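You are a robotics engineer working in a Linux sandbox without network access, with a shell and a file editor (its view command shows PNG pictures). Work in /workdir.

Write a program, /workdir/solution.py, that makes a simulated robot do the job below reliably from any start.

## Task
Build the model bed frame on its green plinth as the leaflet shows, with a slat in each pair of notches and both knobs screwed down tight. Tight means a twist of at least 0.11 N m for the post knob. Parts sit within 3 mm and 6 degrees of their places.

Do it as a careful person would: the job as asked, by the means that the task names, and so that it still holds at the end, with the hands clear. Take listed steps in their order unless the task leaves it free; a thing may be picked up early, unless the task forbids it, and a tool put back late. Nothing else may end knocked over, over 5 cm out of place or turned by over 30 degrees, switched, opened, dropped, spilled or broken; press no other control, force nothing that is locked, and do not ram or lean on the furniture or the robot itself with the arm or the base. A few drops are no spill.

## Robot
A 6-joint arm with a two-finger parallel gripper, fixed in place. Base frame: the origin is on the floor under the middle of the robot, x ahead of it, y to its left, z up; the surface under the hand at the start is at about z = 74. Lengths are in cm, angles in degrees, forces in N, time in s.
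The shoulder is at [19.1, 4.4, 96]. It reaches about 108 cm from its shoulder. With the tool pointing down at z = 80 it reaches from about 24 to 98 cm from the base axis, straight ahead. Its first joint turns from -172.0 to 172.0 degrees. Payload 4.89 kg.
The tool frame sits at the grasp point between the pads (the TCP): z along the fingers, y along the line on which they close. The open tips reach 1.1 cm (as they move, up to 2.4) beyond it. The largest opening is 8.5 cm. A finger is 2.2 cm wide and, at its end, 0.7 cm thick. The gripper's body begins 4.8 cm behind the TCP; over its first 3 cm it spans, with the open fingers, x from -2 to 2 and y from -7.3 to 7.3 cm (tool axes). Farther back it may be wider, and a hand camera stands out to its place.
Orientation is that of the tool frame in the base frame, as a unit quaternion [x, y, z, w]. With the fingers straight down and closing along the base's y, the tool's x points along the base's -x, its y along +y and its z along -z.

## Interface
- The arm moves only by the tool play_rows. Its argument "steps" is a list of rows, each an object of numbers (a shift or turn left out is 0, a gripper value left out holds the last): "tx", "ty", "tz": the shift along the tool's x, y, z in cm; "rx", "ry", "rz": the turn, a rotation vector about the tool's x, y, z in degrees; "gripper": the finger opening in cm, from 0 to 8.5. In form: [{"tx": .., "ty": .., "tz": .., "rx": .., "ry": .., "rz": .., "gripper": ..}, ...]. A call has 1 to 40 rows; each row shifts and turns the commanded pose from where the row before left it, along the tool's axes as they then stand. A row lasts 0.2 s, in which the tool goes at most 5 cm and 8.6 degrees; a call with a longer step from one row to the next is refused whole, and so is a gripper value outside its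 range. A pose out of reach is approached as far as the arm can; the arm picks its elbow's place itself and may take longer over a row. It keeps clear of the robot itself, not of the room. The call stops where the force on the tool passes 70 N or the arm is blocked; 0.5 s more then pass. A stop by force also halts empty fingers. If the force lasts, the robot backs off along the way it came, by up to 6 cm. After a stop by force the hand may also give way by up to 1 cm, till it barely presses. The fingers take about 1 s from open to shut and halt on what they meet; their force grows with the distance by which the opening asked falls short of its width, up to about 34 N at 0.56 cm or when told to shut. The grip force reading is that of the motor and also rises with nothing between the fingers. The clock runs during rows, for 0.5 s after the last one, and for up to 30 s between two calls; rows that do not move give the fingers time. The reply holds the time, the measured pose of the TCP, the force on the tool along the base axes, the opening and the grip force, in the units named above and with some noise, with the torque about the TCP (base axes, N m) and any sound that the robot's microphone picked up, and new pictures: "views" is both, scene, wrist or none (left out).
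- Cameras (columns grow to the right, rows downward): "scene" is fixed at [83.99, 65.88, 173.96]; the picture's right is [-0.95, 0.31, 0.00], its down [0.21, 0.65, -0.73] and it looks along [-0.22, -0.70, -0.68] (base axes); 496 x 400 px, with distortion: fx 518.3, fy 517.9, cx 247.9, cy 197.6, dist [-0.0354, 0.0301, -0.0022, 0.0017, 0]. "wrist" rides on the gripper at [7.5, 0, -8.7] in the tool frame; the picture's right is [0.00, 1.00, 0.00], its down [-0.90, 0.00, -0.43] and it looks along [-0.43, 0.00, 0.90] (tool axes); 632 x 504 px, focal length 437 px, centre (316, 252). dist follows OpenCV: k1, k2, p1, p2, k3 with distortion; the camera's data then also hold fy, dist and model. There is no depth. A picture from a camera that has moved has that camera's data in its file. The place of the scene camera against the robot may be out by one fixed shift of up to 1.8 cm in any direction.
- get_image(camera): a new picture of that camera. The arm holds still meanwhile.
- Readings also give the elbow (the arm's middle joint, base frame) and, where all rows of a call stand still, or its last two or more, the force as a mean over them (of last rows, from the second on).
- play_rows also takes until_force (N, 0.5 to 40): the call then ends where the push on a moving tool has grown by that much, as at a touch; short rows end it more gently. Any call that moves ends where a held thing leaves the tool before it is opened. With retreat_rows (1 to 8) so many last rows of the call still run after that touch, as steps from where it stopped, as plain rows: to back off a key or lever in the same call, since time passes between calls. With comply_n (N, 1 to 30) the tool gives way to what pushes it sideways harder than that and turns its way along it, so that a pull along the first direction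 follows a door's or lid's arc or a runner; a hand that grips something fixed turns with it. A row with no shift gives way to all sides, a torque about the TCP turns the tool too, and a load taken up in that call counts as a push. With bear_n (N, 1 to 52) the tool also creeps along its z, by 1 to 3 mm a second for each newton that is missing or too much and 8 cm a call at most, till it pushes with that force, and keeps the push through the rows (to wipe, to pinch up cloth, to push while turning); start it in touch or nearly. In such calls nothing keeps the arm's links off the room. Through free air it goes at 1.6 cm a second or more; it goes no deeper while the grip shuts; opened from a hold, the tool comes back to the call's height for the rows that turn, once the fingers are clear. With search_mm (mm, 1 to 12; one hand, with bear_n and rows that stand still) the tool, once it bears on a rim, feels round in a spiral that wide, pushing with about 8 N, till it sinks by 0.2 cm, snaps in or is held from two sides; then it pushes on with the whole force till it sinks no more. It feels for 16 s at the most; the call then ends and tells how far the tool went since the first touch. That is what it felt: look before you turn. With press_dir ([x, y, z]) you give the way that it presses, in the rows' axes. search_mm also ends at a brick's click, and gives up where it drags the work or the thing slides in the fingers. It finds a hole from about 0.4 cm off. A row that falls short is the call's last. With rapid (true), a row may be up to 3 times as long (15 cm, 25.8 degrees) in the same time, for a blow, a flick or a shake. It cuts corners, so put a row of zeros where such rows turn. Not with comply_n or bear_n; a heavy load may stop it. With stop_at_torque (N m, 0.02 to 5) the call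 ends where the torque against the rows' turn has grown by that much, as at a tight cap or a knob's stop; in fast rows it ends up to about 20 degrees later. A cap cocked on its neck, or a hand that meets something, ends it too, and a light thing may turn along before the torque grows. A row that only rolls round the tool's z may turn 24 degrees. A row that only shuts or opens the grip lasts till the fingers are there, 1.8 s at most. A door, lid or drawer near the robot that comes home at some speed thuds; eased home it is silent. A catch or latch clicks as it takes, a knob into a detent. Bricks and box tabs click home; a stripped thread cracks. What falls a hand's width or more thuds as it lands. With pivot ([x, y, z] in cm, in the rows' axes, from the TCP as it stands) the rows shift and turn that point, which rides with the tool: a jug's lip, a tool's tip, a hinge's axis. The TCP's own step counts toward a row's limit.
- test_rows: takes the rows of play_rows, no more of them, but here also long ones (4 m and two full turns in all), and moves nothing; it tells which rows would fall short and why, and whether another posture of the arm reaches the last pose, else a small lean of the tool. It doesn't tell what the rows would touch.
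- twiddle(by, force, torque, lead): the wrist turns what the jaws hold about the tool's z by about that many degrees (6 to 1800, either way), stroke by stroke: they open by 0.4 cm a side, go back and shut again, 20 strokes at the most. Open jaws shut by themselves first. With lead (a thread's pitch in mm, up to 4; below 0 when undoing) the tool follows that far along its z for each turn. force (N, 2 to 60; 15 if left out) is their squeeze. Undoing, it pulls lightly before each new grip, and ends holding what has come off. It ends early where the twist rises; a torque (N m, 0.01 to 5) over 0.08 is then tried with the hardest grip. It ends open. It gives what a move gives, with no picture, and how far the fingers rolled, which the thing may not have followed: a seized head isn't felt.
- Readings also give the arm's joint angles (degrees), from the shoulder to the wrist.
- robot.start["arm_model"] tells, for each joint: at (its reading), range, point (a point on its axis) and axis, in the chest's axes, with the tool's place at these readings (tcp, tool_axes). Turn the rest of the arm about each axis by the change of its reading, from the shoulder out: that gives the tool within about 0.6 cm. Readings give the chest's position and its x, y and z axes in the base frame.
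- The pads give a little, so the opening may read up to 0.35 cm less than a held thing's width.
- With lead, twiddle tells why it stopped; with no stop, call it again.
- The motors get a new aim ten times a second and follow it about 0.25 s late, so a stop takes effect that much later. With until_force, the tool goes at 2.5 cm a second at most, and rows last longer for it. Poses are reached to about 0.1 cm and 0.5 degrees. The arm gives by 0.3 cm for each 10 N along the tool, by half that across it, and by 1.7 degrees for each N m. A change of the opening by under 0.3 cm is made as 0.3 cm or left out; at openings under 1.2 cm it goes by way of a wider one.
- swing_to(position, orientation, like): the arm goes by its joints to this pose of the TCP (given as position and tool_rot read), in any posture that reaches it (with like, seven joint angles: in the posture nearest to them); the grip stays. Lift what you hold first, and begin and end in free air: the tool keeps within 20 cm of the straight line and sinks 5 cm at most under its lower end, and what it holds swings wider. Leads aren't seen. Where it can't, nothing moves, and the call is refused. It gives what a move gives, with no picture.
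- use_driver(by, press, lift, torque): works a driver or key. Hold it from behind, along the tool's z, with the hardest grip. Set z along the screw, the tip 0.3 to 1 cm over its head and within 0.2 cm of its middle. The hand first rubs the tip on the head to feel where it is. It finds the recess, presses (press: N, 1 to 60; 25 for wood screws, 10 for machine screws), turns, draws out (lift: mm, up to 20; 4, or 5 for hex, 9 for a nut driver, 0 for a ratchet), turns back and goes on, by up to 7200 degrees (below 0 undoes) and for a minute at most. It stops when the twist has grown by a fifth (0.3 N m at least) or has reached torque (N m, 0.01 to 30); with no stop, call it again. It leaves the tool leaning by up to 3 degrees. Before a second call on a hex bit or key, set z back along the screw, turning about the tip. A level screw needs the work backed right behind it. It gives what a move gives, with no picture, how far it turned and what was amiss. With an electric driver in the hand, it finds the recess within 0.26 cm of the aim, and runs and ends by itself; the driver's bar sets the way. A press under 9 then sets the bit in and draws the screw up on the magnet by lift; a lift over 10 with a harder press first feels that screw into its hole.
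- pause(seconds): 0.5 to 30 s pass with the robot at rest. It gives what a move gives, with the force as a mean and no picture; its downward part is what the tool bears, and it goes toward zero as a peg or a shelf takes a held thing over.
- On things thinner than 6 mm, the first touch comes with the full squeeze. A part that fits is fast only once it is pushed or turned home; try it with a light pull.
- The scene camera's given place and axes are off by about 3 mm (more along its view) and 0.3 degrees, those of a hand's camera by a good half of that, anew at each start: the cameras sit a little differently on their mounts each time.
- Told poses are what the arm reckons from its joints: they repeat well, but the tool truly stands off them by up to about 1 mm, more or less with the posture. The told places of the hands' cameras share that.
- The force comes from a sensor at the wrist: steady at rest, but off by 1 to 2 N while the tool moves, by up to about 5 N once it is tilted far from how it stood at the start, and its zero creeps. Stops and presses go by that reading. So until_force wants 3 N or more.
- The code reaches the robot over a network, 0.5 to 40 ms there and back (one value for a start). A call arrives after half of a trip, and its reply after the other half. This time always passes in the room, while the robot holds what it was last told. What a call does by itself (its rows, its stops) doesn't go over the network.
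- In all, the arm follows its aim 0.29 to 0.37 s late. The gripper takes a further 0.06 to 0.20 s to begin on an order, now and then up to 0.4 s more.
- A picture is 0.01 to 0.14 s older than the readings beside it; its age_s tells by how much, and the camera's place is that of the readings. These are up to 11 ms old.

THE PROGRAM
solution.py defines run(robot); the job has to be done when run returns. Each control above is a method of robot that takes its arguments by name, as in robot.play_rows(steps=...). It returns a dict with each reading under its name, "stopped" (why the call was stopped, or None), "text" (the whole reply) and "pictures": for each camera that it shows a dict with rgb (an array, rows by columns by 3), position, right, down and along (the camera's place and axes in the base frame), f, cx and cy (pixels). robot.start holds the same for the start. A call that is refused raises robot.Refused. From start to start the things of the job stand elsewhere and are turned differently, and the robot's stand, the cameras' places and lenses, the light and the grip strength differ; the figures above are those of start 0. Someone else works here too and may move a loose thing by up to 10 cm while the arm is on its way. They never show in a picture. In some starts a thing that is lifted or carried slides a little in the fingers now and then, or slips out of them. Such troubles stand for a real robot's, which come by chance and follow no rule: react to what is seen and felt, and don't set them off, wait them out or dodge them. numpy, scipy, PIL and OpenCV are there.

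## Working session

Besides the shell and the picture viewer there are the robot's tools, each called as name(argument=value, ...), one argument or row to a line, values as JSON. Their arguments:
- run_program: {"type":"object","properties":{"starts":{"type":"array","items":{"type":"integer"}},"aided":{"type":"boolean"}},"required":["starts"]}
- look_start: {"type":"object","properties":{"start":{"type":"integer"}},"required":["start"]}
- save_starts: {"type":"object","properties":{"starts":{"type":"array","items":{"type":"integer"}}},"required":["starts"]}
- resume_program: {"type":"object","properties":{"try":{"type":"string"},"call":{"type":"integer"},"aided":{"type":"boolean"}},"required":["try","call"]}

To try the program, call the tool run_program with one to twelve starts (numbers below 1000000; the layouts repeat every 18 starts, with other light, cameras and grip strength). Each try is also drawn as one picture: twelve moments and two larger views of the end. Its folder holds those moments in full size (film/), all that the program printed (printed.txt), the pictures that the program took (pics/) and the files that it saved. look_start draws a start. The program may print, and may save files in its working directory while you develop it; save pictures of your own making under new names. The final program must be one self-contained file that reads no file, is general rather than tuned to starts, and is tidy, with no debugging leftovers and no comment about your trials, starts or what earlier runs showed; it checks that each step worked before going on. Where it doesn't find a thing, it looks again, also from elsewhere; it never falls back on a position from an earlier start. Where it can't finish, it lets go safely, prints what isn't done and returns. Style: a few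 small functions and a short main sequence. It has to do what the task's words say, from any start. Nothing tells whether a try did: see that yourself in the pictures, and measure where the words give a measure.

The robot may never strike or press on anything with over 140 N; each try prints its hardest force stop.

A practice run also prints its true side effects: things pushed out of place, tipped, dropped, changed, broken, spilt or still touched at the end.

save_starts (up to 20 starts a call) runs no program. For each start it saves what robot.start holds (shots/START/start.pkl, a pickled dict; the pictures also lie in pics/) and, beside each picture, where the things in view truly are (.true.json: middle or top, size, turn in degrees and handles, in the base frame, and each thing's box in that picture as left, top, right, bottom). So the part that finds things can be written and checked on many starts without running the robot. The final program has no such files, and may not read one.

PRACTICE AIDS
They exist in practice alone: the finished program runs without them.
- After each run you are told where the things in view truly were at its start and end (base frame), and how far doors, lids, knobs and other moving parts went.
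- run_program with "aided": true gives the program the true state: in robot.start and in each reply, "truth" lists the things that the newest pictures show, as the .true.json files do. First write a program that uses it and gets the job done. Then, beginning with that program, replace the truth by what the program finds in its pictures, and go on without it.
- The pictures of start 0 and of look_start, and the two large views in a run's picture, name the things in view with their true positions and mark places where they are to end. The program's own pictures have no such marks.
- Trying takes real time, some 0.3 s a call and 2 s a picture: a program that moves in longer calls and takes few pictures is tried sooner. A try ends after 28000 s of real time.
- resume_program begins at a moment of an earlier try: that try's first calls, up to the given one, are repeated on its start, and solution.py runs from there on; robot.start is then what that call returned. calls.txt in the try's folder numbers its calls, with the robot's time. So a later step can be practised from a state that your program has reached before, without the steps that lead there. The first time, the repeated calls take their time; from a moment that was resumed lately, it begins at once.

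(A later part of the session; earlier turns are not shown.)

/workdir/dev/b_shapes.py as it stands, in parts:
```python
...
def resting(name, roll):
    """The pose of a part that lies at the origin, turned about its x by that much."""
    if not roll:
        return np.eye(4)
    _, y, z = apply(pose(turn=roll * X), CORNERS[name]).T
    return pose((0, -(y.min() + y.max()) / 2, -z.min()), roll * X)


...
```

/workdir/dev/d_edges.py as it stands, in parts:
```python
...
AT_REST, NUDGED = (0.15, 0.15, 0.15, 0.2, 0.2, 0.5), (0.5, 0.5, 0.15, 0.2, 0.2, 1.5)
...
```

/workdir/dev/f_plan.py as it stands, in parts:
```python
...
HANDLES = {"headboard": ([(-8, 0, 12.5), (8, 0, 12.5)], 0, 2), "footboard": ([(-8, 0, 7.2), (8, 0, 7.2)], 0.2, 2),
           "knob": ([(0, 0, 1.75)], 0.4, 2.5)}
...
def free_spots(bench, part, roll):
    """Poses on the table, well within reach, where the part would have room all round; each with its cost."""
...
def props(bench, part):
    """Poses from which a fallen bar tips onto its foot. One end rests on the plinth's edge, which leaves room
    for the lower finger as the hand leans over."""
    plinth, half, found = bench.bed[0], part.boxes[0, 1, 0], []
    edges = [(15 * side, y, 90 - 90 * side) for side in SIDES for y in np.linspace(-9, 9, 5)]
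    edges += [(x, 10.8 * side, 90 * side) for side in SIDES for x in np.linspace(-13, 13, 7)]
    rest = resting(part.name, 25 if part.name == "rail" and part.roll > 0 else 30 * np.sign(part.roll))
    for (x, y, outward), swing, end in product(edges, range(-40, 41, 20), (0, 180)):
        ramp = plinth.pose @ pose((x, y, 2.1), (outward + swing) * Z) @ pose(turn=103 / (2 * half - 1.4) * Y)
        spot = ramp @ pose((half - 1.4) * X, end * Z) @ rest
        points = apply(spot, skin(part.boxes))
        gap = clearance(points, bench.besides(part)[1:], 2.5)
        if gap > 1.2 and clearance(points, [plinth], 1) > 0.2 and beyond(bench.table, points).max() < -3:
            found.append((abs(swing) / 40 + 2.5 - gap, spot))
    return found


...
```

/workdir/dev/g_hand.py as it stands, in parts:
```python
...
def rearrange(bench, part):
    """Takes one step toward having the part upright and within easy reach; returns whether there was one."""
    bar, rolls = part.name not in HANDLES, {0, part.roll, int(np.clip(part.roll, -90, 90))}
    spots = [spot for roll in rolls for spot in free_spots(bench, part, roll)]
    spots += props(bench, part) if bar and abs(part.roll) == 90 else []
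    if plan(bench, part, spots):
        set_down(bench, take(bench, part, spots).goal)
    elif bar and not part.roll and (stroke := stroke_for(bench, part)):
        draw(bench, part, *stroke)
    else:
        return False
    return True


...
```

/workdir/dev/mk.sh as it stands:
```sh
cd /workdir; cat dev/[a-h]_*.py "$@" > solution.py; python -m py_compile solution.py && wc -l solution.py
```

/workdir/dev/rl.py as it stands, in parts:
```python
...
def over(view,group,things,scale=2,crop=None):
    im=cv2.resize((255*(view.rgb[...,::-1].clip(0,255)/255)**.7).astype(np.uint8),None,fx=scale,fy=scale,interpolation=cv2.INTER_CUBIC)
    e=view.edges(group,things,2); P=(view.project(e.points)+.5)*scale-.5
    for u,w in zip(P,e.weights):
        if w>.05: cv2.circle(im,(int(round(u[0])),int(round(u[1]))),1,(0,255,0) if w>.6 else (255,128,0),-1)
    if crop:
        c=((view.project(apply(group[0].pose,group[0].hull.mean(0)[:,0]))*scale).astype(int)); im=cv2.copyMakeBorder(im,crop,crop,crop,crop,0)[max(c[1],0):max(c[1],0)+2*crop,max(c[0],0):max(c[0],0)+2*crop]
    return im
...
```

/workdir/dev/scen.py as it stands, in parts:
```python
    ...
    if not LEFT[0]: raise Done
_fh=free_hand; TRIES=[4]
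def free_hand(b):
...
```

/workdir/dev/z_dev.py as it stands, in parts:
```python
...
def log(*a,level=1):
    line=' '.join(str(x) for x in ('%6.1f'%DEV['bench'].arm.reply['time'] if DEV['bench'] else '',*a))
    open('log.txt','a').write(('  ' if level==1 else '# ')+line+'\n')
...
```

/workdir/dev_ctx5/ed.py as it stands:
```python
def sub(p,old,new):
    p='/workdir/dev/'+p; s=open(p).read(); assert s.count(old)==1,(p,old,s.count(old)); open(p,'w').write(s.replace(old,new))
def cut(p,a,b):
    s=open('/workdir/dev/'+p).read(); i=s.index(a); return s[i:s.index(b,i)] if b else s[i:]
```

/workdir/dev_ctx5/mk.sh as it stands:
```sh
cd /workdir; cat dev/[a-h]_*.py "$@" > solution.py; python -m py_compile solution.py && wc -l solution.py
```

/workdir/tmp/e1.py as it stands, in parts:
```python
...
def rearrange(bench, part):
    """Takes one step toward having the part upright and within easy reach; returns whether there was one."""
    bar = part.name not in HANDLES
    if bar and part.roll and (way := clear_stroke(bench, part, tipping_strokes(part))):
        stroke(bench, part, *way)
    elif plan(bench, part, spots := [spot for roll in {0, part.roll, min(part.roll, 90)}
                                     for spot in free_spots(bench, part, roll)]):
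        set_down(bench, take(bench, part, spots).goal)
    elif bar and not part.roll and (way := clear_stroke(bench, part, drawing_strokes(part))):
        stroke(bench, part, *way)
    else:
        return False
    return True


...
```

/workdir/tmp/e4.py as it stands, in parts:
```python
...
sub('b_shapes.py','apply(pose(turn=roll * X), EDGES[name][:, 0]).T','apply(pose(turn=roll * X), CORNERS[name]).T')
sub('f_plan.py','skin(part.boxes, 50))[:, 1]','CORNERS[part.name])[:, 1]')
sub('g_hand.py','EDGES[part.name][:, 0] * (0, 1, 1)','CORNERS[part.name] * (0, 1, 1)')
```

```bash
cd /workdir; cut -c1-190 runs/032_start75/log.txt
```

```text
# 1031.9    fit bed_is_there plinth ROUGHLY v0 q0.80 [-0.04  0.01  0.  ] [0.  0.  0.1] 
# 1070.9    fit map_table plinth ROUGHLY v7 q0.79 [ 0.05 -0.02 -0.  ] [-0.  -0.  -0.2] 
# 1070.9    fit map_table plinth AT_REST v7 q0.82 [-0.02 -0.01  0.02] [-0.2  0.3  0. ] 
# 1070.9    fit map_table plinth NUDGED v7 q0.82 [-0.02 -0.01  0.02] [-0.2  0.3  0. ] 
# 1070.9    find leaflet [ 89.  -58.5  74. ] -128 False
# 1102.0    find knob [98.33 -7.62 74.  ] 0 0
  1102.0 survey 13 1 [ 36.4 117.7  82.7 -46.3]
  1102.0 knob
  1118.6    examine knob roll 140 [98.18 -7.46 75.46] -90 truth [-0.06  0.03  0.1 ] yaw -37.2 tilt 140 {0: 0.54, 90: 0.52, 140: 0.76}
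# 1148.2    fit take knob ROUGHLY v15 q0.76 [-0.02  0.01  0.01] [-0.   0.2 -0.2] truth [-0.05  0.01  0.09] yaw -37.4 tilt 140
# 1150.8    fit take knob SEATED v16 q0.66 [ 0.02 -0.01 -0.01] [-0.  0. -0.] truth [-0.07  0.02  0.09] yaw -37.5 tilt 140
  1155.3    SET DOWN [86.13 -7.54 75.23] roll 90 hand 32 -> 18
  1183.8    examine knob roll 90 [84.71 -7.43 75.23] -96 truth [-0.03 -0.03  0.02] yaw 0.5 tilt 90 {0: 0.63, 90: 0.73, 140: 0.55}
# 1216.8    fit take knob ROUGHLY v20 q0.78 [-0.06 -0.    0.04] [0.  0.6 0. ] truth [ 0.01 -0.03 -0.03] yaw -0.1 tilt 90
# 1219.9    fit take knob SEATED v21 q0.80 [ 0. -0.  0.] [-0.  0. -0.] truth [ 0.01 -0.03 -0.03] yaw -0.1 tilt 90
  1224.7    SET DOWN [84.68 -7.41 74.  ] roll 0 hand 45 -> 45
  1262.4    examine knob roll 0 [84.63 -7.4  75.45] -5 truth [-0.03  0.   -0.05] yaw 44.0 tilt 0 {0: 0.85, 90: 0.48, 140: 0.45}
# 1289.1    fit take knob ROUGHLY v25 q0.83 [ 0.03 -0.03 -0.  ] [ 0. -0.  0.] truth [-0.07  0.03 -0.05] yaw 44.0 tilt 0
# 1291.3    fit take knob SEATED v26 q0.90 [ 0.01  0.04 -0.  ] [-0. -0. -0.] truth [-0.08 -0.01 -0.05] yaw 44.0 tilt 0
# 1304.9    fit line_up knob AS_GRIPPED v27 q0.86 [ 0.07 -0.   -0.  ] [0. 0. 0.] truth [-0.07  0.06 -0.03] yaw 44.6 tilt 0
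# 1304.9    fit line_up knob SLID v27 q0.83 [ 0.03 -0.01  0.06] [-0.   0.5 -0. ] truth [-0.04  0.07 -0.09] yaw 44.6 tilt 0
# 1304.9    fit line_up plinth AT_REST v27 q0.78 [-0.1  -0.02  0.04] [-0.  -0.   0.1] 
# 1304.9    fit line_up plinth NUDGED v27 q0.78 [-0.1  -0.02  0.05] [-0.  -0.   0.1] 
# 1310.5    down -0.14 
# 1319.0    fit tighten plinth AT_REST v28 q0.81 [ 0.07  0.04 -0.06] [-0.  -0.1  0. ] 
# 1319.0    fit tighten plinth NUDGED v28 q0.81 [ 0.07  0.04 -0.06] [-0.  -0.1  0. ] 
# 1319.0    fit tighten knob ROUGHLY v28 q0.91 [-0.01 -0.04  0.  ] [-0.  0.  0.] truth [0.06 0.06 0.01] yaw 45.1 tilt 0
  1325.1    twiddle 1070.0 None [51.52, -36.92, 91.38] [0.5, 0.2, -0.5]
  1391.4    twiddle 900.0 None [51.63, -37.02, 91.15] [1.0, 0.5, 0.2]
  1454.5    twiddle 202.0 the twist at the wrist rose to the torque asked for [51.62, -36.98, 91.15] [0.9, 0.2, 0.3]
  1497.0    twiddle 1.0 the twist at the wrist rose to the torque asked for [51.61, -36.98, 91.16] [0.9, 0.3, 0.3]
# 1521.4    fit confirm plinth AT_REST v30 q0.86 [-0.   -0.06 -0.04] [-0.1  0.  -0. ] 
# 1521.4    fit confirm plinth NUDGED v30 q0.86 [-0.   -0.06 -0.04] [-0.1  0.  -0. ] 
# 1521.4    fit confirm knob SEATED v30 q0.82 [-0.01 -0.03  0.  ] [-0.  0.  0.] truth [0.07 0.06 0.06] yaw 44.9 tilt 0
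# 1521.4    fit confirm knob ASKEW v30 q0.88 [-0.03 -0.03  0.1 ] [-0.6  0.7  0. ] truth [ 0.08  0.05 -0.04] yaw 44.9 tilt 0
  1521.4 real 660 s cpu 96
```

```bash
cd /workdir; grep -v '^#' runs/023_start77/log.txt | awk '$1>600 && $1<950' | cut -c1-150; awk '$2>715 && $2<740' runs/023_start77/calls.txt; ./py dev/scen.py 023_start77 726 1
```

```text
   625.0 survey 9 5 [ 73.9 -56.   46.5 127.8]
   625.0 slat
   663.4    WIGGLE -0.06
   679.0 slat
   726.9 slat
   745.0    STOP [64.9, -83.23, 77.46] stopped in row 1: the held thing left the tool; the commanded pose is now the measured one
   746.7 Trouble: the slat isn't in the fingers.
   828.8 survey 11 3 [ 46.3 128.2  73.9 -56.3]
   828.8 slat
   854.8    STOP [66.79, -81.31, 77.47] stopped in row 1: the held thing left the tool; the commanded pose is now the measured one
   856.1 Trouble: the slat isn't in the fingers.
   941.0 survey 11 3 [ 46.3 128.3  73.5 -56.2]
   941.0 slat
   941.0 Trouble: no slat is in sight that can be put in.
279 719.1 s play_rows
280 719.1 s get_image
281 726.9 s play_rows
282 726.9 s get_image
283 729.8 s play_rows
284 738.9 s play_rows
10 4 CompletedProcess(args=['sh', 'dev/mk.sh', 'dev/z_dev.py', 'tmp/y_state.py'], returncode=0, stdout='1258 solution.py\n', stderr='')
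```

```bash
cd /workdir; ./py dev/scen.py 023_start77 730 1; awk '$1>=282 && $1<292' runs/023_start77/calls.txt; awk '$1>726 && $1<750 || $2>726 && $2<750' runs/023_start77/log.txt | cut -c1-170
```

```text
10 4 CompletedProcess(args=['sh', 'dev/mk.sh', 'dev/z_dev.py', 'tmp/y_state.py'], returncode=0, stdout='1258 solution.py\n', stderr='')
282 726.9 s get_image
283 729.8 s play_rows
284 738.9 s play_rows
285 740.0 s play_rows
286 740.0 s get_image
287 742.5 s play_rows
288 742.5 s get_image
289 745.0 s play_rows
290 746.7 s play_rows
291 748.3 s play_rows
#  726.9    fit confirm plinth AT_REST v80 q0.85 [ 0.01  0.01 -0.01] [0. 0. 0.] 
#  726.9    fit confirm plinth NUDGED v80 q0.85 [ 0.01  0.01 -0.01] [0. 0. 0.] 
#  726.9    fit confirm slat SEATED v80 q0.99 [ 0.02 -0.   -0.  ] [ 0.  -0.  -0.2] truth [-0.02 -0.03  0.02] yaw 0.1 tilt 0
#  726.9    fit confirm slat ASKEW v80 q0.98 [ 0.02 -0.01 -0.01] [-0.1 -0.2 -0.2] truth [-0.02 -0.03  0.03] yaw 0.1 tilt 0
   726.9 slat
#  740.0    fit take slat ROUGHLY v81 q0.99 [ 0.14  0.16 -0.  ] [ 0.   0.  -0.8] truth [ 0.07  0.06 -0.05] yaw 0.3 tilt 0
#  742.5    fit take slat SEATED v82 q0.92 [-0.01  0.02  0.  ] [ 0.  0. -0.] truth [ 0.09  0.04 -0.05] yaw 0.4 tilt 0
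   745.0    STOP [64.9, -83.23, 77.46] stopped in row 1: the held thing left the tool; the commanded pose is now the measured one
   746.7 Trouble: the slat isn't in the fingers.
```

```bash
cd /workdir; ./py dev/scen.py 023_start77 741 1
```

```text
11 3 CompletedProcess(args=['sh', 'dev/mk.sh', 'dev/z_dev.py', 'tmp/y_state.py'], returncode=0, stdout='1258 solution.py\n', stderr='')
```

resume_program(
  try="023_start77",
  call=282,
  aided=true,
)

```text
start 77: the program ran to its end; ended at 911 s after 68 calls; force stops 0; side effects: none; picture: runs/033_start77/film.png
truly, at the start (base frame, cm): model plinth middle [65.0, -45.6, 74.9], turned -125.0 degrees; model headboard middle [98.5, -18.2, 80.8], turned -134.0 degrees; model footboard middle [52.4, -70.2, 77.6], turned -140.0 degrees; side rail middle [80.1, -12.3, 75.5], turned -127.0 degrees; side rail middle [83.9, -34.4, 75.5], turned 128.0 degrees; center beam middle [53.3, -35.3, 74.8], turned -135.0 degrees; bed slat middle [38.0, -58.3, 74.4], turned -130.0 degrees; bed slat middle [30.4, -64.0, 74.4], turned -118.0 degrees; bed slat middle [22.2, -74.8, 74.4], turned 48.0 degrees; bed slat middle [69.3, -68.0, 74.4], turned -30.0 degrees; bed slat middle [36.0, -78.8, 74.4], turned -139.0 degrees; bed slat middle [64.5, -86.8, 74.4], turned 168.0 degrees; post knob middle [83.5, -18.9, 75.4], turned -53.0 degrees; post knob middle [63.3, -21.9, 75.4], turned -56.0 degrees
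truly, at the end (base frame, cm): model plinth middle [65.0, -45.6, 74.9], turned -125.0 degrees; model headboard middle [71.8, -35.9, 81.8], turned -125.0 degrees; model footboard middle [58.3, -55.2, 78.6], turned 55.0 degrees; side rail middle [58.9, -41.3, 79.5], turned -125.0 degrees; side rail middle [71.3, -49.9, 79.5], turned 55.0 degrees; center beam middle [65.1, -45.6, 78.4], turned 55.0 degrees; bed slat middle [70.0, -38.6, 79.6], turned -125.0 degrees; bed slat middle [68.0, -41.4, 79.6], turned 55.0 degrees; bed slat middle [66.1, -44.2, 79.6], turned 55.0 degrees; bed slat middle [62.2, -49.8, 79.6], turned 55.0 degrees; bed slat middle [64.2, -47.0, 79.6], turned -125.0 degrees; bed slat middle [60.3, -52.6, 79.6], turned -125.0 degrees; post knob middle [83.5, -18.9, 75.4], turned -53.0 degrees; post knob middle [63.3, -21.9, 75.4], turned -56.0 degrees; bed frame leaflet middle [92.6, -69.7, 87.3], turned -137.0 degrees
```

```bash
cd /workdir; cut -c1-190 runs/033_start77/log.txt
```

```text
#  740.2    fit bed_is_there plinth ROUGHLY v0 q0.86 [ 0.07  0.06 -0.  ] [-0.  0.  0.] 
#  777.7    fit map_table plinth ROUGHLY v7 q0.87 [-0.04 -0.08  0.  ] [ 0.  -0.  -0.1] 
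#  777.7    fit map_table plinth AT_REST v7 q0.88 [ 0.    0.   -0.02] [ 0.1 -0.1 -0. ] 
#  777.7    fit map_table plinth NUDGED v7 q0.88 [ 0.    0.   -0.02] [ 0.1 -0.1 -0. ] 
#  777.7    find leaflet [ 93.  -70.5  74. ] -140 False
#  808.2    find slat [ 64.51 -87.    74.  ] 78 0
#  808.2    find knob [ 83.59 -18.98  74.  ] -0 0
#  808.2    find knob [ 63.43 -21.92  74.  ] 0 0
   808.2 survey 11 3 [ 47.  128.5  73.  -56.4]
   808.2 slat
   829.3    examine slat roll 0 [ 64.5  -86.84  74.45] -102 truth [-0.04 -0.01 -0.05] yaw 0.3 tilt 0 {0: 1.0, 90: 0.54}
   829.3    DRAW [ 65.86 -80.71  77.54] tilt 24 [-4.77  6.43 -0.  ]
   862.7    examine slat roll 0 [ 59.82 -80.36  74.45] 78 truth [ 0.05  0.03 -0.05] yaw 0.3 tilt 0 {0: 0.98, 90: 0.75}
#  873.0    fit take slat ROUGHLY v18 q0.95 [-0.21 -0.01 -0.  ] [-0.  -0.  -0.1] truth [ 0.26  0.04 -0.05] yaw 0.5 tilt 0
#  875.3    fit take slat SEATED v19 q0.92 [-0.07  0.    0.  ] [ 0.  -0.   0.1] truth [ 0.32  0.04 -0.05] yaw 0.4 tilt 0
#  887.0    fit line_up slat AS_GRIPPED v20 q0.93 [ 0.27 -0.04  0.  ] [-0.  -0.  -0.3] truth [-0.04  0.05  0.04] yaw 0.5 tilt 0
#  887.0    fit line_up slat SLID v20 q0.98 [ 0.29 -0.04  0.04] [-0.   0.1 -0.3] truth [-0.06  0.05 -0.  ] yaw 0.5 tilt 0
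#  887.0    fit line_up plinth AT_REST v20 q0.76 [0.01 0.02 0.05] [-0.  -0.1 -0. ] 
#  887.0    fit line_up plinth NUDGED v20 q0.75 [0.01 0.02 0.05] [-0.  -0.2 -0. ] 
#  894.0    down 0.09 
#  910.5    fit confirm plinth AT_REST v22 q0.90 [-0.03 -0.01 -0.03] [-0.1  0.1  0. ] 
#  910.5    fit confirm plinth NUDGED v22 q0.90 [-0.03 -0.01 -0.03] [-0.1  0.1  0. ] 
#  910.5    fit confirm slat SEATED v22 q0.98 [ 0.02 -0.02 -0.  ] [ 0.  -0.   0.2] truth [ 0.04 -0.01 -0.  ] yaw -0.3 tilt 0
#  910.5    fit confirm slat ASKEW v22 q0.99 [ 0.02 -0.02 -0.02] [ 0.2 -0.1  0.2] truth [ 0.04 -0.01  0.02] yaw -0.3 tilt 0
   910.5 real 183 s cpu 26
```

```bash
cd /workdir; grep -v '^#' runs/022_start56/log.txt | awk '$1>200 && $1<520' | cut -c1-150; awk '$2>285 && $2<320' runs/022_start56/calls.txt; ./py dev/scen.py 022_start56 305 1
```

```text
   229.9 rail
   288.0 rail
   303.9    STOP [87.03, -30.67, 85.94] stopped in row 5: the held thing left the tool; the commanded pose is now the measured one
   305.5 Trouble: the rail slipped out.
   381.1    find rail NONE
   414.0    find rail NONE
   447.5    find rail NONE
   447.5 survey 4 9 [ 77.8 -56.5  42.3 127.5]
   447.5 rail
   447.5 Trouble: no rail is in sight that can be put in.
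96 288.0 s play_rows
97 288.0 s get_image
98 290.1 s play_rows
99 296.7 s play_rows
100 296.7 s get_image
101 299.0 s play_rows
102 301.5 s play_rows
103 302.8 s play_rows
104 303.9 s play_rows
105 305.5 s play_rows
106 306.8 s play_rows
107 308.5 s play_rows
108 312.9 s play_rows
109 314.8 s play_rows
110 318.7 s play_rows
111 318.7 s get_image
4 10 CompletedProcess(args=['sh', 'dev/mk.sh', 'dev/z_dev.py', 'tmp/y_state.py'], returncode=0, stdout='1258 solution.py\n', stderr='')
```

resume_program(
  try="022_start56",
  call=105,
  aided=true,
)

```text
start 56: the program ran to its end; ended at 2277 s after 620 calls; force stops 0; side effects: none; picture: runs/034_start56/film.png
truly, at the start (base frame, cm): model plinth middle [71.3, -44.4, 74.9], turned 139.0 degrees; model headboard middle [100.2, -27.4, 80.8], turned -134.0 degrees; model footboard middle [49.9, -54.0, 77.6], turned -113.0 degrees; side rail middle [81.0, -31.3, 75.5], turned 130.0 degrees; side rail middle [87.6, -30.2, 75.5], turned 138.0 degrees; center beam middle [62.2, -23.1, 74.8], turned -136.0 degrees; bed slat middle [41.2, -58.5, 74.4], turned -129.0 degrees; bed slat middle [28.2, -73.5, 74.4], turned -138.0 degrees; bed slat middle [30.5, -66.2, 74.4], turned -110.0 degrees; bed slat middle [67.6, -72.8, 74.4], turned 51.0 degrees; bed slat middle [53.5, -76.0, 74.4], turned -108.0 degrees; bed slat middle [37.4, -60.9, 74.4], turned -136.0 degrees; post knob middle [91.5, -15.8, 75.4], turned -1.0 degrees; post knob middle [88.2, -5.5, 75.4], turned -119.0 degrees
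truly, at the end (base frame, cm): model plinth middle [71.3, -44.4, 74.9], turned 139.0 degrees; model headboard middle [62.4, -36.6, 81.8], turned -41.0 degrees; model footboard middle [80.2, -52.2, 78.6], turned 139.0 degrees; side rail middle [66.4, -50.2, 79.5], turned -41.0 degrees; side rail middle [51.6, -51.7, 74.8], turned 135.0 degrees; center beam middle [62.2, -23.1, 74.8], turned -136.0 degrees; bed slat middle [41.2, -58.5, 74.4], turned -129.0 degrees; bed slat middle [30.5, -66.2, 74.4], turned -110.0 degrees; bed slat middle [67.6, -72.8, 74.4], turned 51.0 degrees; bed slat middle [53.5, -76.0, 74.4], turned -108.0 degrees; bed slat middle [37.4, -60.9, 74.4], turned -136.0 degrees; post knob middle [91.5, -15.8, 75.4], turned -1.0 degrees; post knob middle [88.2, -5.5, 75.4], turned -119.0 degrees
solution.py:1218: RuntimeWarning: invalid value encountered in arccos
  wrap(G,'set_down',None,lambda b,spot: log('   SET DOWN',spot[:3,3],'roll %.0f'%np.degrees(np.arctan2(spot[2,1],spot[2,2])),'hand %.0f -> %.0f'%tuple(np.degrees(np.arccos(-T[2,2])) for T in (b.arm.tool,spot@inv(b.grip)))))
Trouble: no rail is in sight that can be put in.
Trouble: no rail is in sight that can be put in.
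Trouble: no rail is in sight that can be put in.
Trouble: no rail is in sight that can be put in.
```

```bash
cd /workdir; cut -c1-190 runs/034_start56/log.txt
```

```text
#  318.8    fit bed_is_there plinth ROUGHLY v0 q0.96 [ 0.04  0.05 -0.  ] [-0.  -0.  -0.1] 
#  356.9    fit map_table plinth ROUGHLY v7 q0.91 [-0.   -0.03  0.  ] [-0. -0. -0.] 
#  356.9    fit map_table plinth AT_REST v7 q0.91 [ 0.   -0.    0.01] [-0.1  0.   0. ] 
#  356.9    fit map_table plinth NUDGED v7 q0.91 [ 0.   -0.    0.01] [-0.1  0.   0. ] 
#  356.9    find leaflet [ 97.5 -63.5  74. ] -144 False
#  385.2    find rail [ 93.05 -24.43  75.3 ] 132 -90
#  385.2    find beam [ 62.2  -23.23  74.  ] 44 0
#  385.2    find slat [ 67.83 -72.92  74.  ] 141 0
#  385.2    find slat [ 37.57 -61.04  74.  ] 134 0
#  385.2    find slat [ 53.64 -76.03  74.  ] 161 0
#  385.2    find slat [ 41.35 -58.58  74.  ] 141 0
#  385.2    find slat [ 30.63 -66.27  74.  ] 161 0
#  385.2    find slat [ 28.36 -73.7   74.  ] 132 0
#  385.2    find knob [ 91.58 -15.75  74.  ] -0 0
#  385.2    find knob [88.26 -5.38 74.  ] 0 0
   385.2 survey 4 10 [ 41.4 127.6  77.8 -56.6]
   385.2 rail
   424.1    examine rail roll -127 [ 92.26 -25.19  74.86] 132 truth [-0.04 -0.02  0.13] yaw 0.1 tilt 127 {0: 0.49, 90: 0.53, -90: 0.68, -127: 0.99}
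#  439.1    fit take rail ROUGHLY v15 q0.98 [ 0.03  0.01 -0.01] [-0.  0.  0.] truth [-0.08 -0.03  0.14] yaw 0.1 tilt 127
#  442.6    fit take rail SEATED v16 q0.95 [-0.01  0.01 -0.02] [-0.  0.  0.] truth [-0.06 -0.04  0.16] yaw 0.1 tilt 127
   447.6    SET DOWN [ 52.27 -50.96  76.12] roll -127 hand 0 -> 0
   479.2    examine rail roll -127 [ 51.7  -51.6   74.86] 135 truth [0.07 0.01 0.09] yaw -0.1 tilt 127 {0: 0.52, 90: 0.54, -90: 0.62, -127: 0.99}
#  495.2    fit take rail ROUGHLY v20 q0.97 [ 0.05 -0.01  0.01] [-0. -0. -0.] truth [0.02 0.01 0.09] yaw -0.1 tilt 127
#  500.9    fit take rail SEATED v21 q0.90 [ 0.02  0.01 -0.01] [-0.  0.  0.] truth [0.  0.  0.1] yaw -0.1 tilt 127
   505.9    SET DOWN [ 52.27 -50.96  76.12] roll -127 hand 0 -> nan
   531.4    examine rail roll -127 [ 51.66 -51.65  74.86] 135 truth [0.08 0.05 0.04] yaw 0.3 tilt 127 {0: 0.45, 90: 0.55, -90: 0.67, -127: 0.98}
#  548.3    fit take rail ROUGHLY v25 q0.96 [ 0.04 -0.    0.  ] [-0. -0. -0.] truth [0.03 0.05 0.04] yaw 0.2 tilt 127
#  552.8    fit take rail SEATED v26 q0.90 [ 0.  0. -0.] [-0.  0.  0.] truth [0.03 0.05 0.04] yaw 0.3 tilt 127
   557.8    SET DOWN [ 52.27 -50.96  76.12] roll -127 hand 0 -> 0
   583.4    examine rail roll -127 [ 51.62 -51.71  74.86] 135 truth [0.09 0.   0.1 ] yaw -0.4 tilt 127 {0: 0.48, 90: 0.56, -90: 0.66, -127: 0.98}
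#  600.2    fit take rail ROUGHLY v30 q0.99 [ 0.04 -0.    0.  ] [-0. -0. -0.] truth [0.05 0.   0.1 ] yaw -0.4 tilt 127
#  604.7    fit take rail SEATED v31 q0.88 [ 0.    0.02 -0.02] [-0.  0.  0.] truth [ 0.05 -0.01  0.12] yaw -0.4 tilt 127
   609.7    SET DOWN [ 52.27 -50.96  76.12] roll -127 hand 0 -> 0
   635.8    examine rail roll -127 [ 51.64 -51.69  74.86] 135 truth [0.03 0.03 0.07] yaw 0.1 tilt 127 {0: 0.51, 90: 0.55, -90: 0.62, -127: 0.98}
#  652.7    fit take rail ROUGHLY v35 q0.97 [ 0.05  0.01 -0.01] [-0. -0. -0.] truth [-0.02  0.02  0.08] yaw 0.1 tilt 127
#  659.6    fit take rail SEATED v36 q0.92 [-0.    0.01 -0.02] [-0.  0.  0.] truth [-0.02  0.    0.1 ] yaw 0.1 tilt 127
   664.5    SET DOWN [ 52.27 -50.96  76.12] roll -127 hand 0 -> nan
   690.8    examine rail roll -127 [ 51.7  -51.77  74.86] 135 truth [ 0.05 -0.01  0.11] yaw -0.1 tilt 127 {0: 0.52, 90: 0.57, -90: 0.65, -127: 0.99}
#  716.1    fit take rail ROUGHLY v40 q0.95 [ 0.05  0.   -0.  ] [ 0. -0. -0.] truth [ 0.   -0.01  0.12] yaw -0.1 tilt 127
#  724.1    fit take rail SEATED v41 q0.89 [ 0.03  0.02 -0.02] [-0.  0.  0.] truth [-0.02 -0.03  0.14] yaw -0.1 tilt 127
   729.0    SET DOWN [ 52.27 -50.96  76.12] roll -127 hand 0 -> 0
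   741.6 Trouble: no rail is in sight that can be put in.
#  752.8    fit bed_is_there plinth ROUGHLY v42 q0.96 [ 0.01  0.01 -0.  ] [ 0. -0.  0.] 
#  790.4    fit map_table plinth ROUGHLY v49 q0.93 [-0.02 -0.02  0.  ] [ 0. -0.  0.] 
#  790.4    fit map_table plinth AT_REST v49 q0.94 [ 0. -0.  0.] [-0. -0.  0.] 
#  790.4    fit map_table plinth NUDGED v49 q0.94 [ 0. -0.  0.] [-0. -0.  0.] 
#  790.4    find leaflet [ 96.5 -64.   74. ] -144 False
#  824.0    fit find_parts rail ASKEW v53 q0.92 [-0.14 -0.    0.11] [ 0.  -0.2  0. ] 
#  824.0    find beam [ 62.25 -23.24  74.  ] 44 0
#  824.0    find slat [ 67.81 -72.89  74.  ] 141 0
#  824.0    find slat [ 53.62 -76.06  74.  ] 162 0
#  824.0    find slat [ 37.54 -61.04  74.  ] 134 0
#  824.0    find slat [ 41.34 -58.61  74.  ] 142 0
#  824.0    find slat [ 30.64 -66.28  74.  ] 160 0
#  824.0    find slat [ 28.32 -73.7   74.  ] 132 0
#  824.0    find knob [88.27 -5.4  74.  ] 0 0
#  824.0    find knob [ 91.56 -15.76  74.  ] 0 0
   824.0 survey 4 10 [ 77.8 -56.1  42.  127.5]
   824.0 rail
   857.7    examine rail roll -127 [ 51.65 -51.74  74.86] 135 truth [0.06 0.04 0.05] yaw -0.1 tilt 127 {0: 0.53, 90: 0.57, -90: 0.65, -127: 0.99}
#  886.2    fit take rail ROUGHLY v57 q0.98 [ 0.03 -0.01  0.01] [-0. -0. -0.] truth [0.03 0.05 0.04] yaw -0.1 tilt 127
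#  893.5    fit take rail SEATED v58 q0.89 [ 0.03  0.   -0.  ] [0. 0. 0.] truth [-0.    0.05  0.04] yaw -0.1 tilt 127
   898.8    SET DOWN [ 52.27 -50.96  76.12] roll -127 hand 0 -> 0
   924.5    examine rail roll -127 [ 51.59 -51.7   74.86] 135 truth [0.06 0.01 0.09] yaw -0.2 tilt 127 {0: 0.46, 90: 0.57, -90: 0.68, -127: 0.99}
#  952.3    fit take rail ROUGHLY v62 q0.96 [ 0.02  0.01 -0.01] [-0. -0. -0.] truth [ 0.04 -0.    0.11] yaw -0.3 tilt 127
#  960.4    fit take rail SEATED v63 q0.89 [ 0.02  0.01 -0.01] [-0.  0.  0.] truth [ 0.02 -0.01  0.12] yaw -0.2 tilt 127
   965.5    SET DOWN [ 52.27 -50.96  76.12] roll -127 hand 0 -> 0
   991.0    examine rail roll -127 [ 51.71 -51.7   74.86] 135 truth [0.08 0.01 0.1 ] yaw -0.1 tilt 127 {0: 0.45, 90: 0.57, -90: 0.67, -127: 0.98}
# 1016.9    fit take rail ROUGHLY v67 q0.90 [ 0.04  0.02 -0.02] [ 0. -0. -0.] truth [ 0.04 -0.01  0.12] yaw -0.1 tilt 127
# 1024.6    fit take rail SEATED v68 q0.91 [-0.   -0.01  0.01] [-0.  0.  0.] truth [ 0.04 -0.01  0.11] yaw -0.1 tilt 127
  1029.4    SET DOWN [ 52.27 -50.96  76.12] roll -127 hand 0 -> 0
  1055.0    examine rail roll -127 [ 51.66 -51.69  74.86] 135 truth [0.03 0.02 0.08] yaw 0.1 tilt 127 {0: 0.46, 90: 0.56, -90: 0.69, -127: 0.98}
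# 1082.9    fit take rail ROUGHLY v72 q0.93 [ 0.04  0.   -0.01] [-0. -0. -0.] truth [-0.01  0.01  0.09] yaw 0.1 tilt 127
# 1090.9    fit take rail SEATED v73 q0.91 [ 0.03  0.01 -0.01] [-0.  0.  0.] truth [-0.04  0.    0.1 ] yaw 0.1 tilt 127
  1095.8    SET DOWN [ 52.27 -50.96  76.12] roll -127 hand 0 -> 0
  1122.1    examine rail roll -127 [ 51.69 -51.66  74.86] 135 truth [0.1  0.04 0.05] yaw -0.1 tilt 127 {0: 0.5, 90: 0.56, -90: 0.7, -127: 0.98}
# 1145.9    fit take rail ROUGHLY v77 q0.97 [ 0.03 -0.    0.  ] [-0. -0. -0.] truth [0.08 0.04 0.05] yaw -0.1 tilt 127
# 1153.3    fit take rail SEATED v78 q0.90 [ 0.02  0.01 -0.01] [-0.  0.  0.] truth [0.05 0.03 0.06] yaw -0.1 tilt 127
  1158.6    SET DOWN [ 52.27 -50.96  76.12] roll -127 hand 0 -> 0
  1185.5    examine rail roll -127 [ 51.61 -51.67  74.86] 135 truth [ 0.06 -0.01  0.12] yaw 0.2 tilt 127 {0: 0.5, 90: 0.57, -90: 0.63, -127: 0.98}
# 1215.3    fit take rail ROUGHLY v82 q0.99 [ 0.04 -0.01  0.01] [-0. -0. -0.] truth [ 0.02 -0.    0.11] yaw 0.2 tilt 127
# 1223.2    fit take rail SEATED v83 q0.90 [ 0.01  0.01 -0.02] [-0.  0.  0.] truth [ 0.01 -0.01  0.12] yaw 0.2 tilt 127
  1228.2    SET DOWN [ 52.27 -50.96  76.12] roll -127 hand 0 -> nan
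  1240.0 Trouble: no rail is in sight that can be put in.
# 1251.2    fit bed_is_there plinth ROUGHLY v84 q0.95 [-0.    0.02  0.  ] [-0.  0. -0.] 
# 1290.4    fit map_table plinth ROUGHLY v91 q0.92 [ 0.01 -0.02 -0.  ] [ 0. -0.  0.] 
# 1290.4    fit map_table plinth AT_REST v91 q0.93 [-0.  0.  0.] [-0.   0.1 -0. ] 
# 1290.4    fit map_table plinth NUDGED v91 q0.92 [-0.  0.  0.] [-0.   0.1 -0. ] 
# 1290.4    find leaflet [ 97.  -63.5  74. ] -144 False
# 1324.5    fit find_parts rail ASKEW v95 q0.99 [-0.09  0.04  0.09] [-0.2 -0.2 -0. ] 
# 1324.5    find beam [ 62.27 -23.25  74.  ] 44 0
# 1324.5    find slat [ 67.82 -72.89  74.  ] 141 0
# 1324.5    find slat [ 37.56 -61.01  74.  ] 134 0
# 1324.5    find slat [ 53.65 -76.05  74.  ] 162 0
# 1324.5    find slat [ 41.35 -58.59  74.  ] 142 0
# 1324.5    find slat [ 28.37 -73.68  74.  ] 133 0
# 1324.5    find slat [ 30.62 -66.26  74.  ] 161 0
# 1324.5    find knob [ 91.57 -15.74  74.  ] -0 0
# 1324.5    find knob [88.27 -5.4  74.  ] 0 0
  1324.5 survey 4 10 [ 41.4 127.5  77.4 -56.5]
  1324.5 rail
  1364.5    examine rail roll -127 [ 51.65 -51.67  74.86] 135 truth [0.01 0.02 0.08] yaw -0.2 tilt 127 {0: 0.44, 90: 0.57, -90: 0.63, -127: 0.99}
# 1383.0    fit take rail ROUGHLY v99 q0.98 [ 0.05  0.   -0.  ] [-0. -0. -0.] truth [-0.04  0.01  0.09] yaw -0.2 tilt 127
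# 1387.9    fit take rail SEATED v100 q0.90 [ 0.07  0.01 -0.01] [-0. -0. -0.] truth [-0.1  0.   0.1] yaw -0.2 tilt 127
  1392.8    SET DOWN [ 52.27 -50.96  76.12] roll -127 hand 0 -> 0
  1419.0    examine rail roll -127 [ 51.66 -51.65  74.86] 135 truth [0.01 0.01 0.1 ] yaw 0.2 tilt 127 {0: 0.44, 90: 0.53, -90: 0.69, -127: 0.99}
# 1443.8    fit take rail ROUGHLY v104 q0.96 [ 0.04 -0.01  0.02] [-0. -0. -0.] truth [-0.04  0.02  0.08] yaw 0.2 tilt 127
# 1450.7    fit take rail SEATED v105 q0.91 [-0.03  0.02 -0.03] [-0.  0.  0.] truth [-0.   -0.    0.11] yaw 0.2 tilt 127
  1456.0    SET DOWN [ 52.27 -50.96  76.12] roll -127 hand 0 -> 0
  1482.2    examine rail roll -127 [ 51.65 -51.72  74.86] 135 truth [ 0.13 -0.    0.11] yaw -0.2 tilt 127 {0: 0.55, 90: 0.54, -90: 0.64, -127: 0.98}
# 1505.3    fit take rail ROUGHLY v109 q0.97 [ 0.07 -0.    0.  ] [-0. -0. -0.] truth [ 0.06 -0.    0.11] yaw -0.2 tilt 127
# 1512.5    fit take rail SEATED v110 q0.91 [-0.03  0.   -0.01] [-0.  0.  0.] truth [ 0.09 -0.01  0.11] yaw -0.1 tilt 127
  1517.7    SET DOWN [ 52.27 -50.96  76.12] roll -127 hand 0 -> nan
  1543.2    examine rail roll -127 [ 51.67 -51.71  74.86] 135 truth [0.06 0.03 0.07] yaw -0.3 tilt 127 {0: 0.55, 90: 0.56, -90: 0.67, -127: 0.98}
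# 1563.9    fit take rail ROUGHLY v114 q0.98 [ 0.05  0.01 -0.02] [-0. -0. -0.] truth [0.01 0.01 0.09] yaw -0.3 tilt 127
# 1571.5    fit take rail SEATED v115 q0.90 [ 0.03  0.   -0.  ] [-0.  0.  0.] truth [-0.01  0.01  0.09] yaw -0.3 tilt 127
  1576.4    SET DOWN [ 52.27 -50.96  76.12] roll -127 hand 0 -> 0
  1602.2    examine rail roll -127 [ 51.68 -51.72  74.86] 135 truth [0.07 0.03 0.07] yaw -0.1 tilt 127 {0: 0.51, 90: 0.55, -90: 0.72, -127: 0.97}
# 1629.6    fit take rail ROUGHLY v119 q0.95 [ 0.06 -0.01  0.01] [-0. -0. -0.] truth [0.01 0.03 0.06] yaw -0.2 tilt 127
# 1635.1    fit take rail SEATED v120 q0.88 [-0.01  0.01 -0.01] [-0. -0. -0.] truth [0.02 0.02 0.07] yaw -0.2 tilt 127
  1640.3    SET DOWN [ 52.27 -50.96  76.12] roll -127 hand 0 -> 0
  1667.1    examine rail roll -127 [ 51.68 -51.65  74.86] 135 truth [0.09 0.04 0.05] yaw -0.1 tilt 127 {0: 0.46, 90: 0.57, -90: 0.7, -127: 0.98}
# 1693.3    fit take rail ROUGHLY v124 q0.95 [ 0.09 -0.    0.  ] [-0. -0. -0.] truth [-0.    0.04  0.05] yaw -0.2 tilt 127
# 1702.3    fit take rail SEATED v125 q0.92 [-0.03  0.01 -0.01] [-0.  0.  0.] truth [0.03 0.03 0.06] yaw -0.1 tilt 127
  1707.5    SET DOWN [ 52.27 -50.96  76.12] roll -127 hand 0 -> 0
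  1719.7 Trouble: no rail is in sight that can be put in.
# 1731.2    fit bed_is_there plinth ROUGHLY v126 q0.95 [-0.03  0.02  0.  ] [-0.  0. -0.] 
# 1769.7    fit map_table plinth ROUGHLY v133 q0.93 [ 0.02 -0.01 -0.  ] [ 0. -0.  0.] 
# 1769.7    fit map_table plinth AT_REST v133 q0.93 [-0.  0. -0.] [ 0. -0. -0.] 
# 1769.7    fit map_table plinth NUDGED v133 q0.93 [-0.  0. -0.] [ 0. -0. -0.] 
# 1769.7    find leaflet [ 97.5 -63.5  74. ] -144 False
# 1807.7    fit find_parts rail ASKEW v137 q0.94 [-0.15  0.05  0.06] [ 0.1 -0.2 -0. ] 
# 1807.7    find beam [ 62.27 -23.25  74.  ] 44 0
# 1807.7    find slat [ 67.82 -72.88  74.  ] 141 0
# 1807.7    find slat [ 37.55 -61.04  74.  ] 135 0
# 1807.7    find slat [ 53.63 -76.04  74.  ] 161 0
# 1807.7    find slat [ 30.63 -66.27  74.  ] 161 0
# 1807.7    find slat [ 41.34 -58.6   74.  ] 142 0
# 1807.7    find slat [ 28.35 -73.69  74.  ] 133 0
# 1807.7    find knob [ 91.59 -15.74  74.  ] 0 0
# 1807.7    find knob [88.26 -5.38 74.  ] 0 0
  1807.7 survey 4 10 [ 78.1 -56.2  41.7 127.6]
  1807.7 rail
  1854.5    examine rail roll -127 [ 51.72 -51.71  74.86] 135 truth [0.09 0.   0.1 ] yaw -0.2 tilt 127 {0: 0.45, 90: 0.53, -90: 0.62, -127: 0.98}
# 1888.4    fit take rail ROUGHLY v141 q0.94 [ 0.06 -0.    0.  ] [-0. -0. -0.] truth [0.03 0.   0.1 ] yaw -0.2 tilt 127
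# 1897.7    fit take rail SEATED v142 q0.91 [ 0.02 -0.    0.  ] [0. 0. 0.] truth [0.01 0.   0.1 ] yaw -0.2 tilt 127
  1903.0    SET DOWN [ 52.27 -50.96  76.12] roll -127 hand 0 -> 0
  1928.8    examine rail roll -127 [ 51.63 -51.69  74.86] 135 truth [0.01 0.04 0.06] yaw 0.1 tilt 127 {0: 0.51, 90: 0.56, -90: 0.65, -127: 0.98}
# 1964.0    fit take rail ROUGHLY v146 q0.99 [-0.01 -0.    0.  ] [-0. -0. -0.] truth [0.02 0.04 0.05] yaw 0.1 tilt 127
# 1973.4    fit take rail SEATED v147 q0.90 [ 0.01  0.01 -0.01] [-0.  0.  0.] truth [0.01 0.03 0.06] yaw 0.1 tilt 127
  1978.7    SET DOWN [ 52.27 -50.96  76.12] roll -127 hand 0 -> 0
  2004.4    examine rail roll -127 [ 51.68 -51.67  74.86] 135 truth [0.11 0.04 0.05] yaw -0.1 tilt 127 {0: 0.48, 90: 0.54, -90: 0.66, -127: 0.99}
# 2036.9    fit take rail ROUGHLY v151 q1.00 [ 0.06  0.01 -0.02] [-0.  0.  0.] truth [0.05 0.03 0.06] yaw -0.1 tilt 127
# 2045.9    fit take rail SEATED v152 q0.93 [ 0.03 -0.    0.01] [-0.  0.  0.] truth [0.02 0.03 0.06] yaw -0.1 tilt 127
  2051.0    SET DOWN [ 52.27 -50.96  76.12] roll -127 hand 0 -> 0
  2076.9    examine rail roll -127 [ 51.62 -51.62  74.86] 135 truth [0.1  0.01 0.1 ] yaw 0.2 tilt 127 {0: 0.46, 90: 0.56, -90: 0.62, -127: 0.98}
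# 2110.3    fit take rail ROUGHLY v156 q0.98 [ 0.07 -0.01  0.01] [-0. -0. -0.] truth [0.03 0.01 0.09] yaw 0.1 tilt 127
# 2120.9    fit take rail SEATED v157 q0.90 [ 0.03  0.02 -0.03] [-0.  0.  0.] truth [ 0.   -0.01  0.11] yaw 0.2 tilt 127
  2126.0    SET DOWN [ 52.27 -50.96  76.12] roll -127 hand 0 -> 0
  2152.0    examine rail roll -127 [ 51.66 -51.73  74.86] 135 truth [ 0.13 -0.01  0.11] yaw -0.3 tilt 127 {0: 0.52, 90: 0.56, -90: 0.69, -127: 0.99}
# 2186.2    fit take rail ROUGHLY v161 q0.98 [ 0.09 -0.01  0.01] [-0. -0. -0.] truth [0.04 0.   0.1 ] yaw -0.3 tilt 127
# 2194.9    fit take rail SEATED v162 q0.89 [-0.    0.02 -0.03] [-0.  0.  0.] truth [ 0.04 -0.02  0.13] yaw -0.3 tilt 127
  2200.2    SET DOWN [ 52.27 -50.96  76.12] roll -127 hand 0 -> nan
  2226.2    examine rail roll -127 [ 51.67 -51.69  74.86] 135 truth [0.04 0.02 0.08] yaw -0.3 tilt 127 {0: 0.53, 90: 0.57, -90: 0.63, -127: 0.98}
# 2252.1    fit take rail ROUGHLY v166 q0.95 [ 0.03 -0.01  0.01] [-0. -0. -0.] truth [0.   0.02 0.07] yaw -0.3 tilt 127
# 2259.6    fit take rail SEATED v167 q0.88 [ 0.03  0.02 -0.03] [-0. -0. -0.] truth [-0.02  0.    0.1 ] yaw -0.3 tilt 127
  2264.8    SET DOWN [ 52.27 -50.96  76.12] roll -127 hand 0 -> 0
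  2277.3 Trouble: no rail is in sight that can be put in.
  2277.3 real 2519 s cpu 771
```

```bash
cd /workdir; cat > tmp/e.py <<'E'
from ed import *
sub('f_plan.py','''    """Poses from which a fallen bar tips onto its foot. One end rests on the plinth's edge, which leaves room
    for the lower finger as the hand leans over."""
''','''    """Poses from which a fallen bar tips onto its foot, or the next side toward it. One end rests on the plinth's
    edge, which leaves room for the lower finger as the hand leans over."""
''')
sub('f_plan.py','''    rest = resting(part.name, 25 if part.name == "rail" and part.roll > 0 else 30 * np.sign(part.roll))
''','''    rest = resting(part.name, {90: 25 if part.name == "rail" else 30, -90: -30, -127: -90}[part.roll])
''')
sub('g_hand.py','''    bar, rolls = part.name not in HANDLES, {0, part.roll, int(np.clip(part.roll, -90, 90))}
    spots = [spot for roll in rolls for spot in free_spots(bench, part, roll)]
    spots += props(bench, part) if bar and abs(part.roll) == 90 else []
''','''    bar = part.name not in HANDLES
    spots = [spot for roll in {0, part.roll, min(part.roll, 90)} for spot in free_spots(bench, part, roll)]
    spots += props(bench, part) if bar and part.roll else []
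''')
sub('z_dev.py',"np.degrees(np.arccos(-T[2,2]))","np.degrees(np.arccos(min(1,-T[2,2])))")
sub('scen.py',"TRIES=[4]","TRIES=[2]")
E
./py tmp/e.py; ./py dev/scen.py 022_start56 305 1; cat > dev/lg.sh <<'E'
cd /workdir; for d in runs/$1_*; do grep -v "find \(slat\|knob\|leaflet\|beam\)\|map_table\|bed_is_there\|plinth \(AT_REST\|NUDGED\)" $d/log.txt | cut -c1-165 | head -${2:-45}; done
E
```

```text
4 10 CompletedProcess(args=['sh', 'dev/mk.sh', 'dev/z_dev.py', 'tmp/y_state.py'], returncode=0, stdout='1258 solution.py\n', stderr='')
```

resume_program(
  try="022_start56",
  call=105,
  aided=true,
)

```text
start 56: the program ran to its end; ended at 1632 s after 323 calls; force stops 0; side effects: none; picture: runs/035_start56/film.png
truly, at the start (base frame, cm): model plinth middle [71.3, -44.4, 74.9], turned 139.0 degrees; model headboard middle [100.2, -27.4, 80.8], turned -134.0 degrees; model footboard middle [49.9, -54.0, 77.6], turned -113.0 degrees; side rail middle [81.0, -31.3, 75.5], turned 130.0 degrees; side rail middle [87.6, -30.2, 75.5], turned 138.0 degrees; center beam middle [62.2, -23.1, 74.8], turned -136.0 degrees; bed slat middle [41.2, -58.5, 74.4], turned -129.0 degrees; bed slat middle [28.2, -73.5, 74.4], turned -138.0 degrees; bed slat middle [30.5, -66.2, 74.4], turned -110.0 degrees; bed slat middle [67.6, -72.8, 74.4], turned 51.0 degrees; bed slat middle [53.5, -76.0, 74.4], turned -108.0 degrees; bed slat middle [37.4, -60.9, 74.4], turned -136.0 degrees; post knob middle [91.5, -15.8, 75.4], turned -1.0 degrees; post knob middle [88.2, -5.5, 75.4], turned -119.0 degrees
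truly, at the end (base frame, cm): model plinth middle [71.3, -44.4, 74.9], turned 139.0 degrees; model headboard middle [62.4, -36.6, 81.8], turned -41.0 degrees; model footboard middle [80.2, -52.2, 78.6], turned 139.0 degrees; side rail middle [66.4, -50.2, 79.5], turned -41.0 degrees; side rail middle [83.4, -27.4, 75.3], turned 68.0 degrees; center beam middle [62.2, -23.1, 74.8], turned -136.0 degrees; bed slat middle [41.2, -58.5, 74.4], turned -129.0 degrees; bed slat middle [28.2, -73.5, 74.4], turned -138.0 degrees; bed slat middle [30.5, -66.2, 74.4], turned -110.0 degrees; bed slat middle [67.6, -72.8, 74.4], turned 51.0 degrees; bed slat middle [53.5, -76.0, 74.4], turned -108.0 degrees; bed slat middle [37.4, -60.9, 74.4], turned -136.0 degrees; post knob middle [91.5, -15.8, 75.4], turned -1.0 degrees; post knob middle [88.2, -5.5, 75.4], turned -119.0 degrees; bed frame leaflet middle [96.1, -63.2, 87.3], turned -142.0 degrees
Trouble: no rail is in sight that can be put in.
Trouble: no rail is in sight that can be put in.
```

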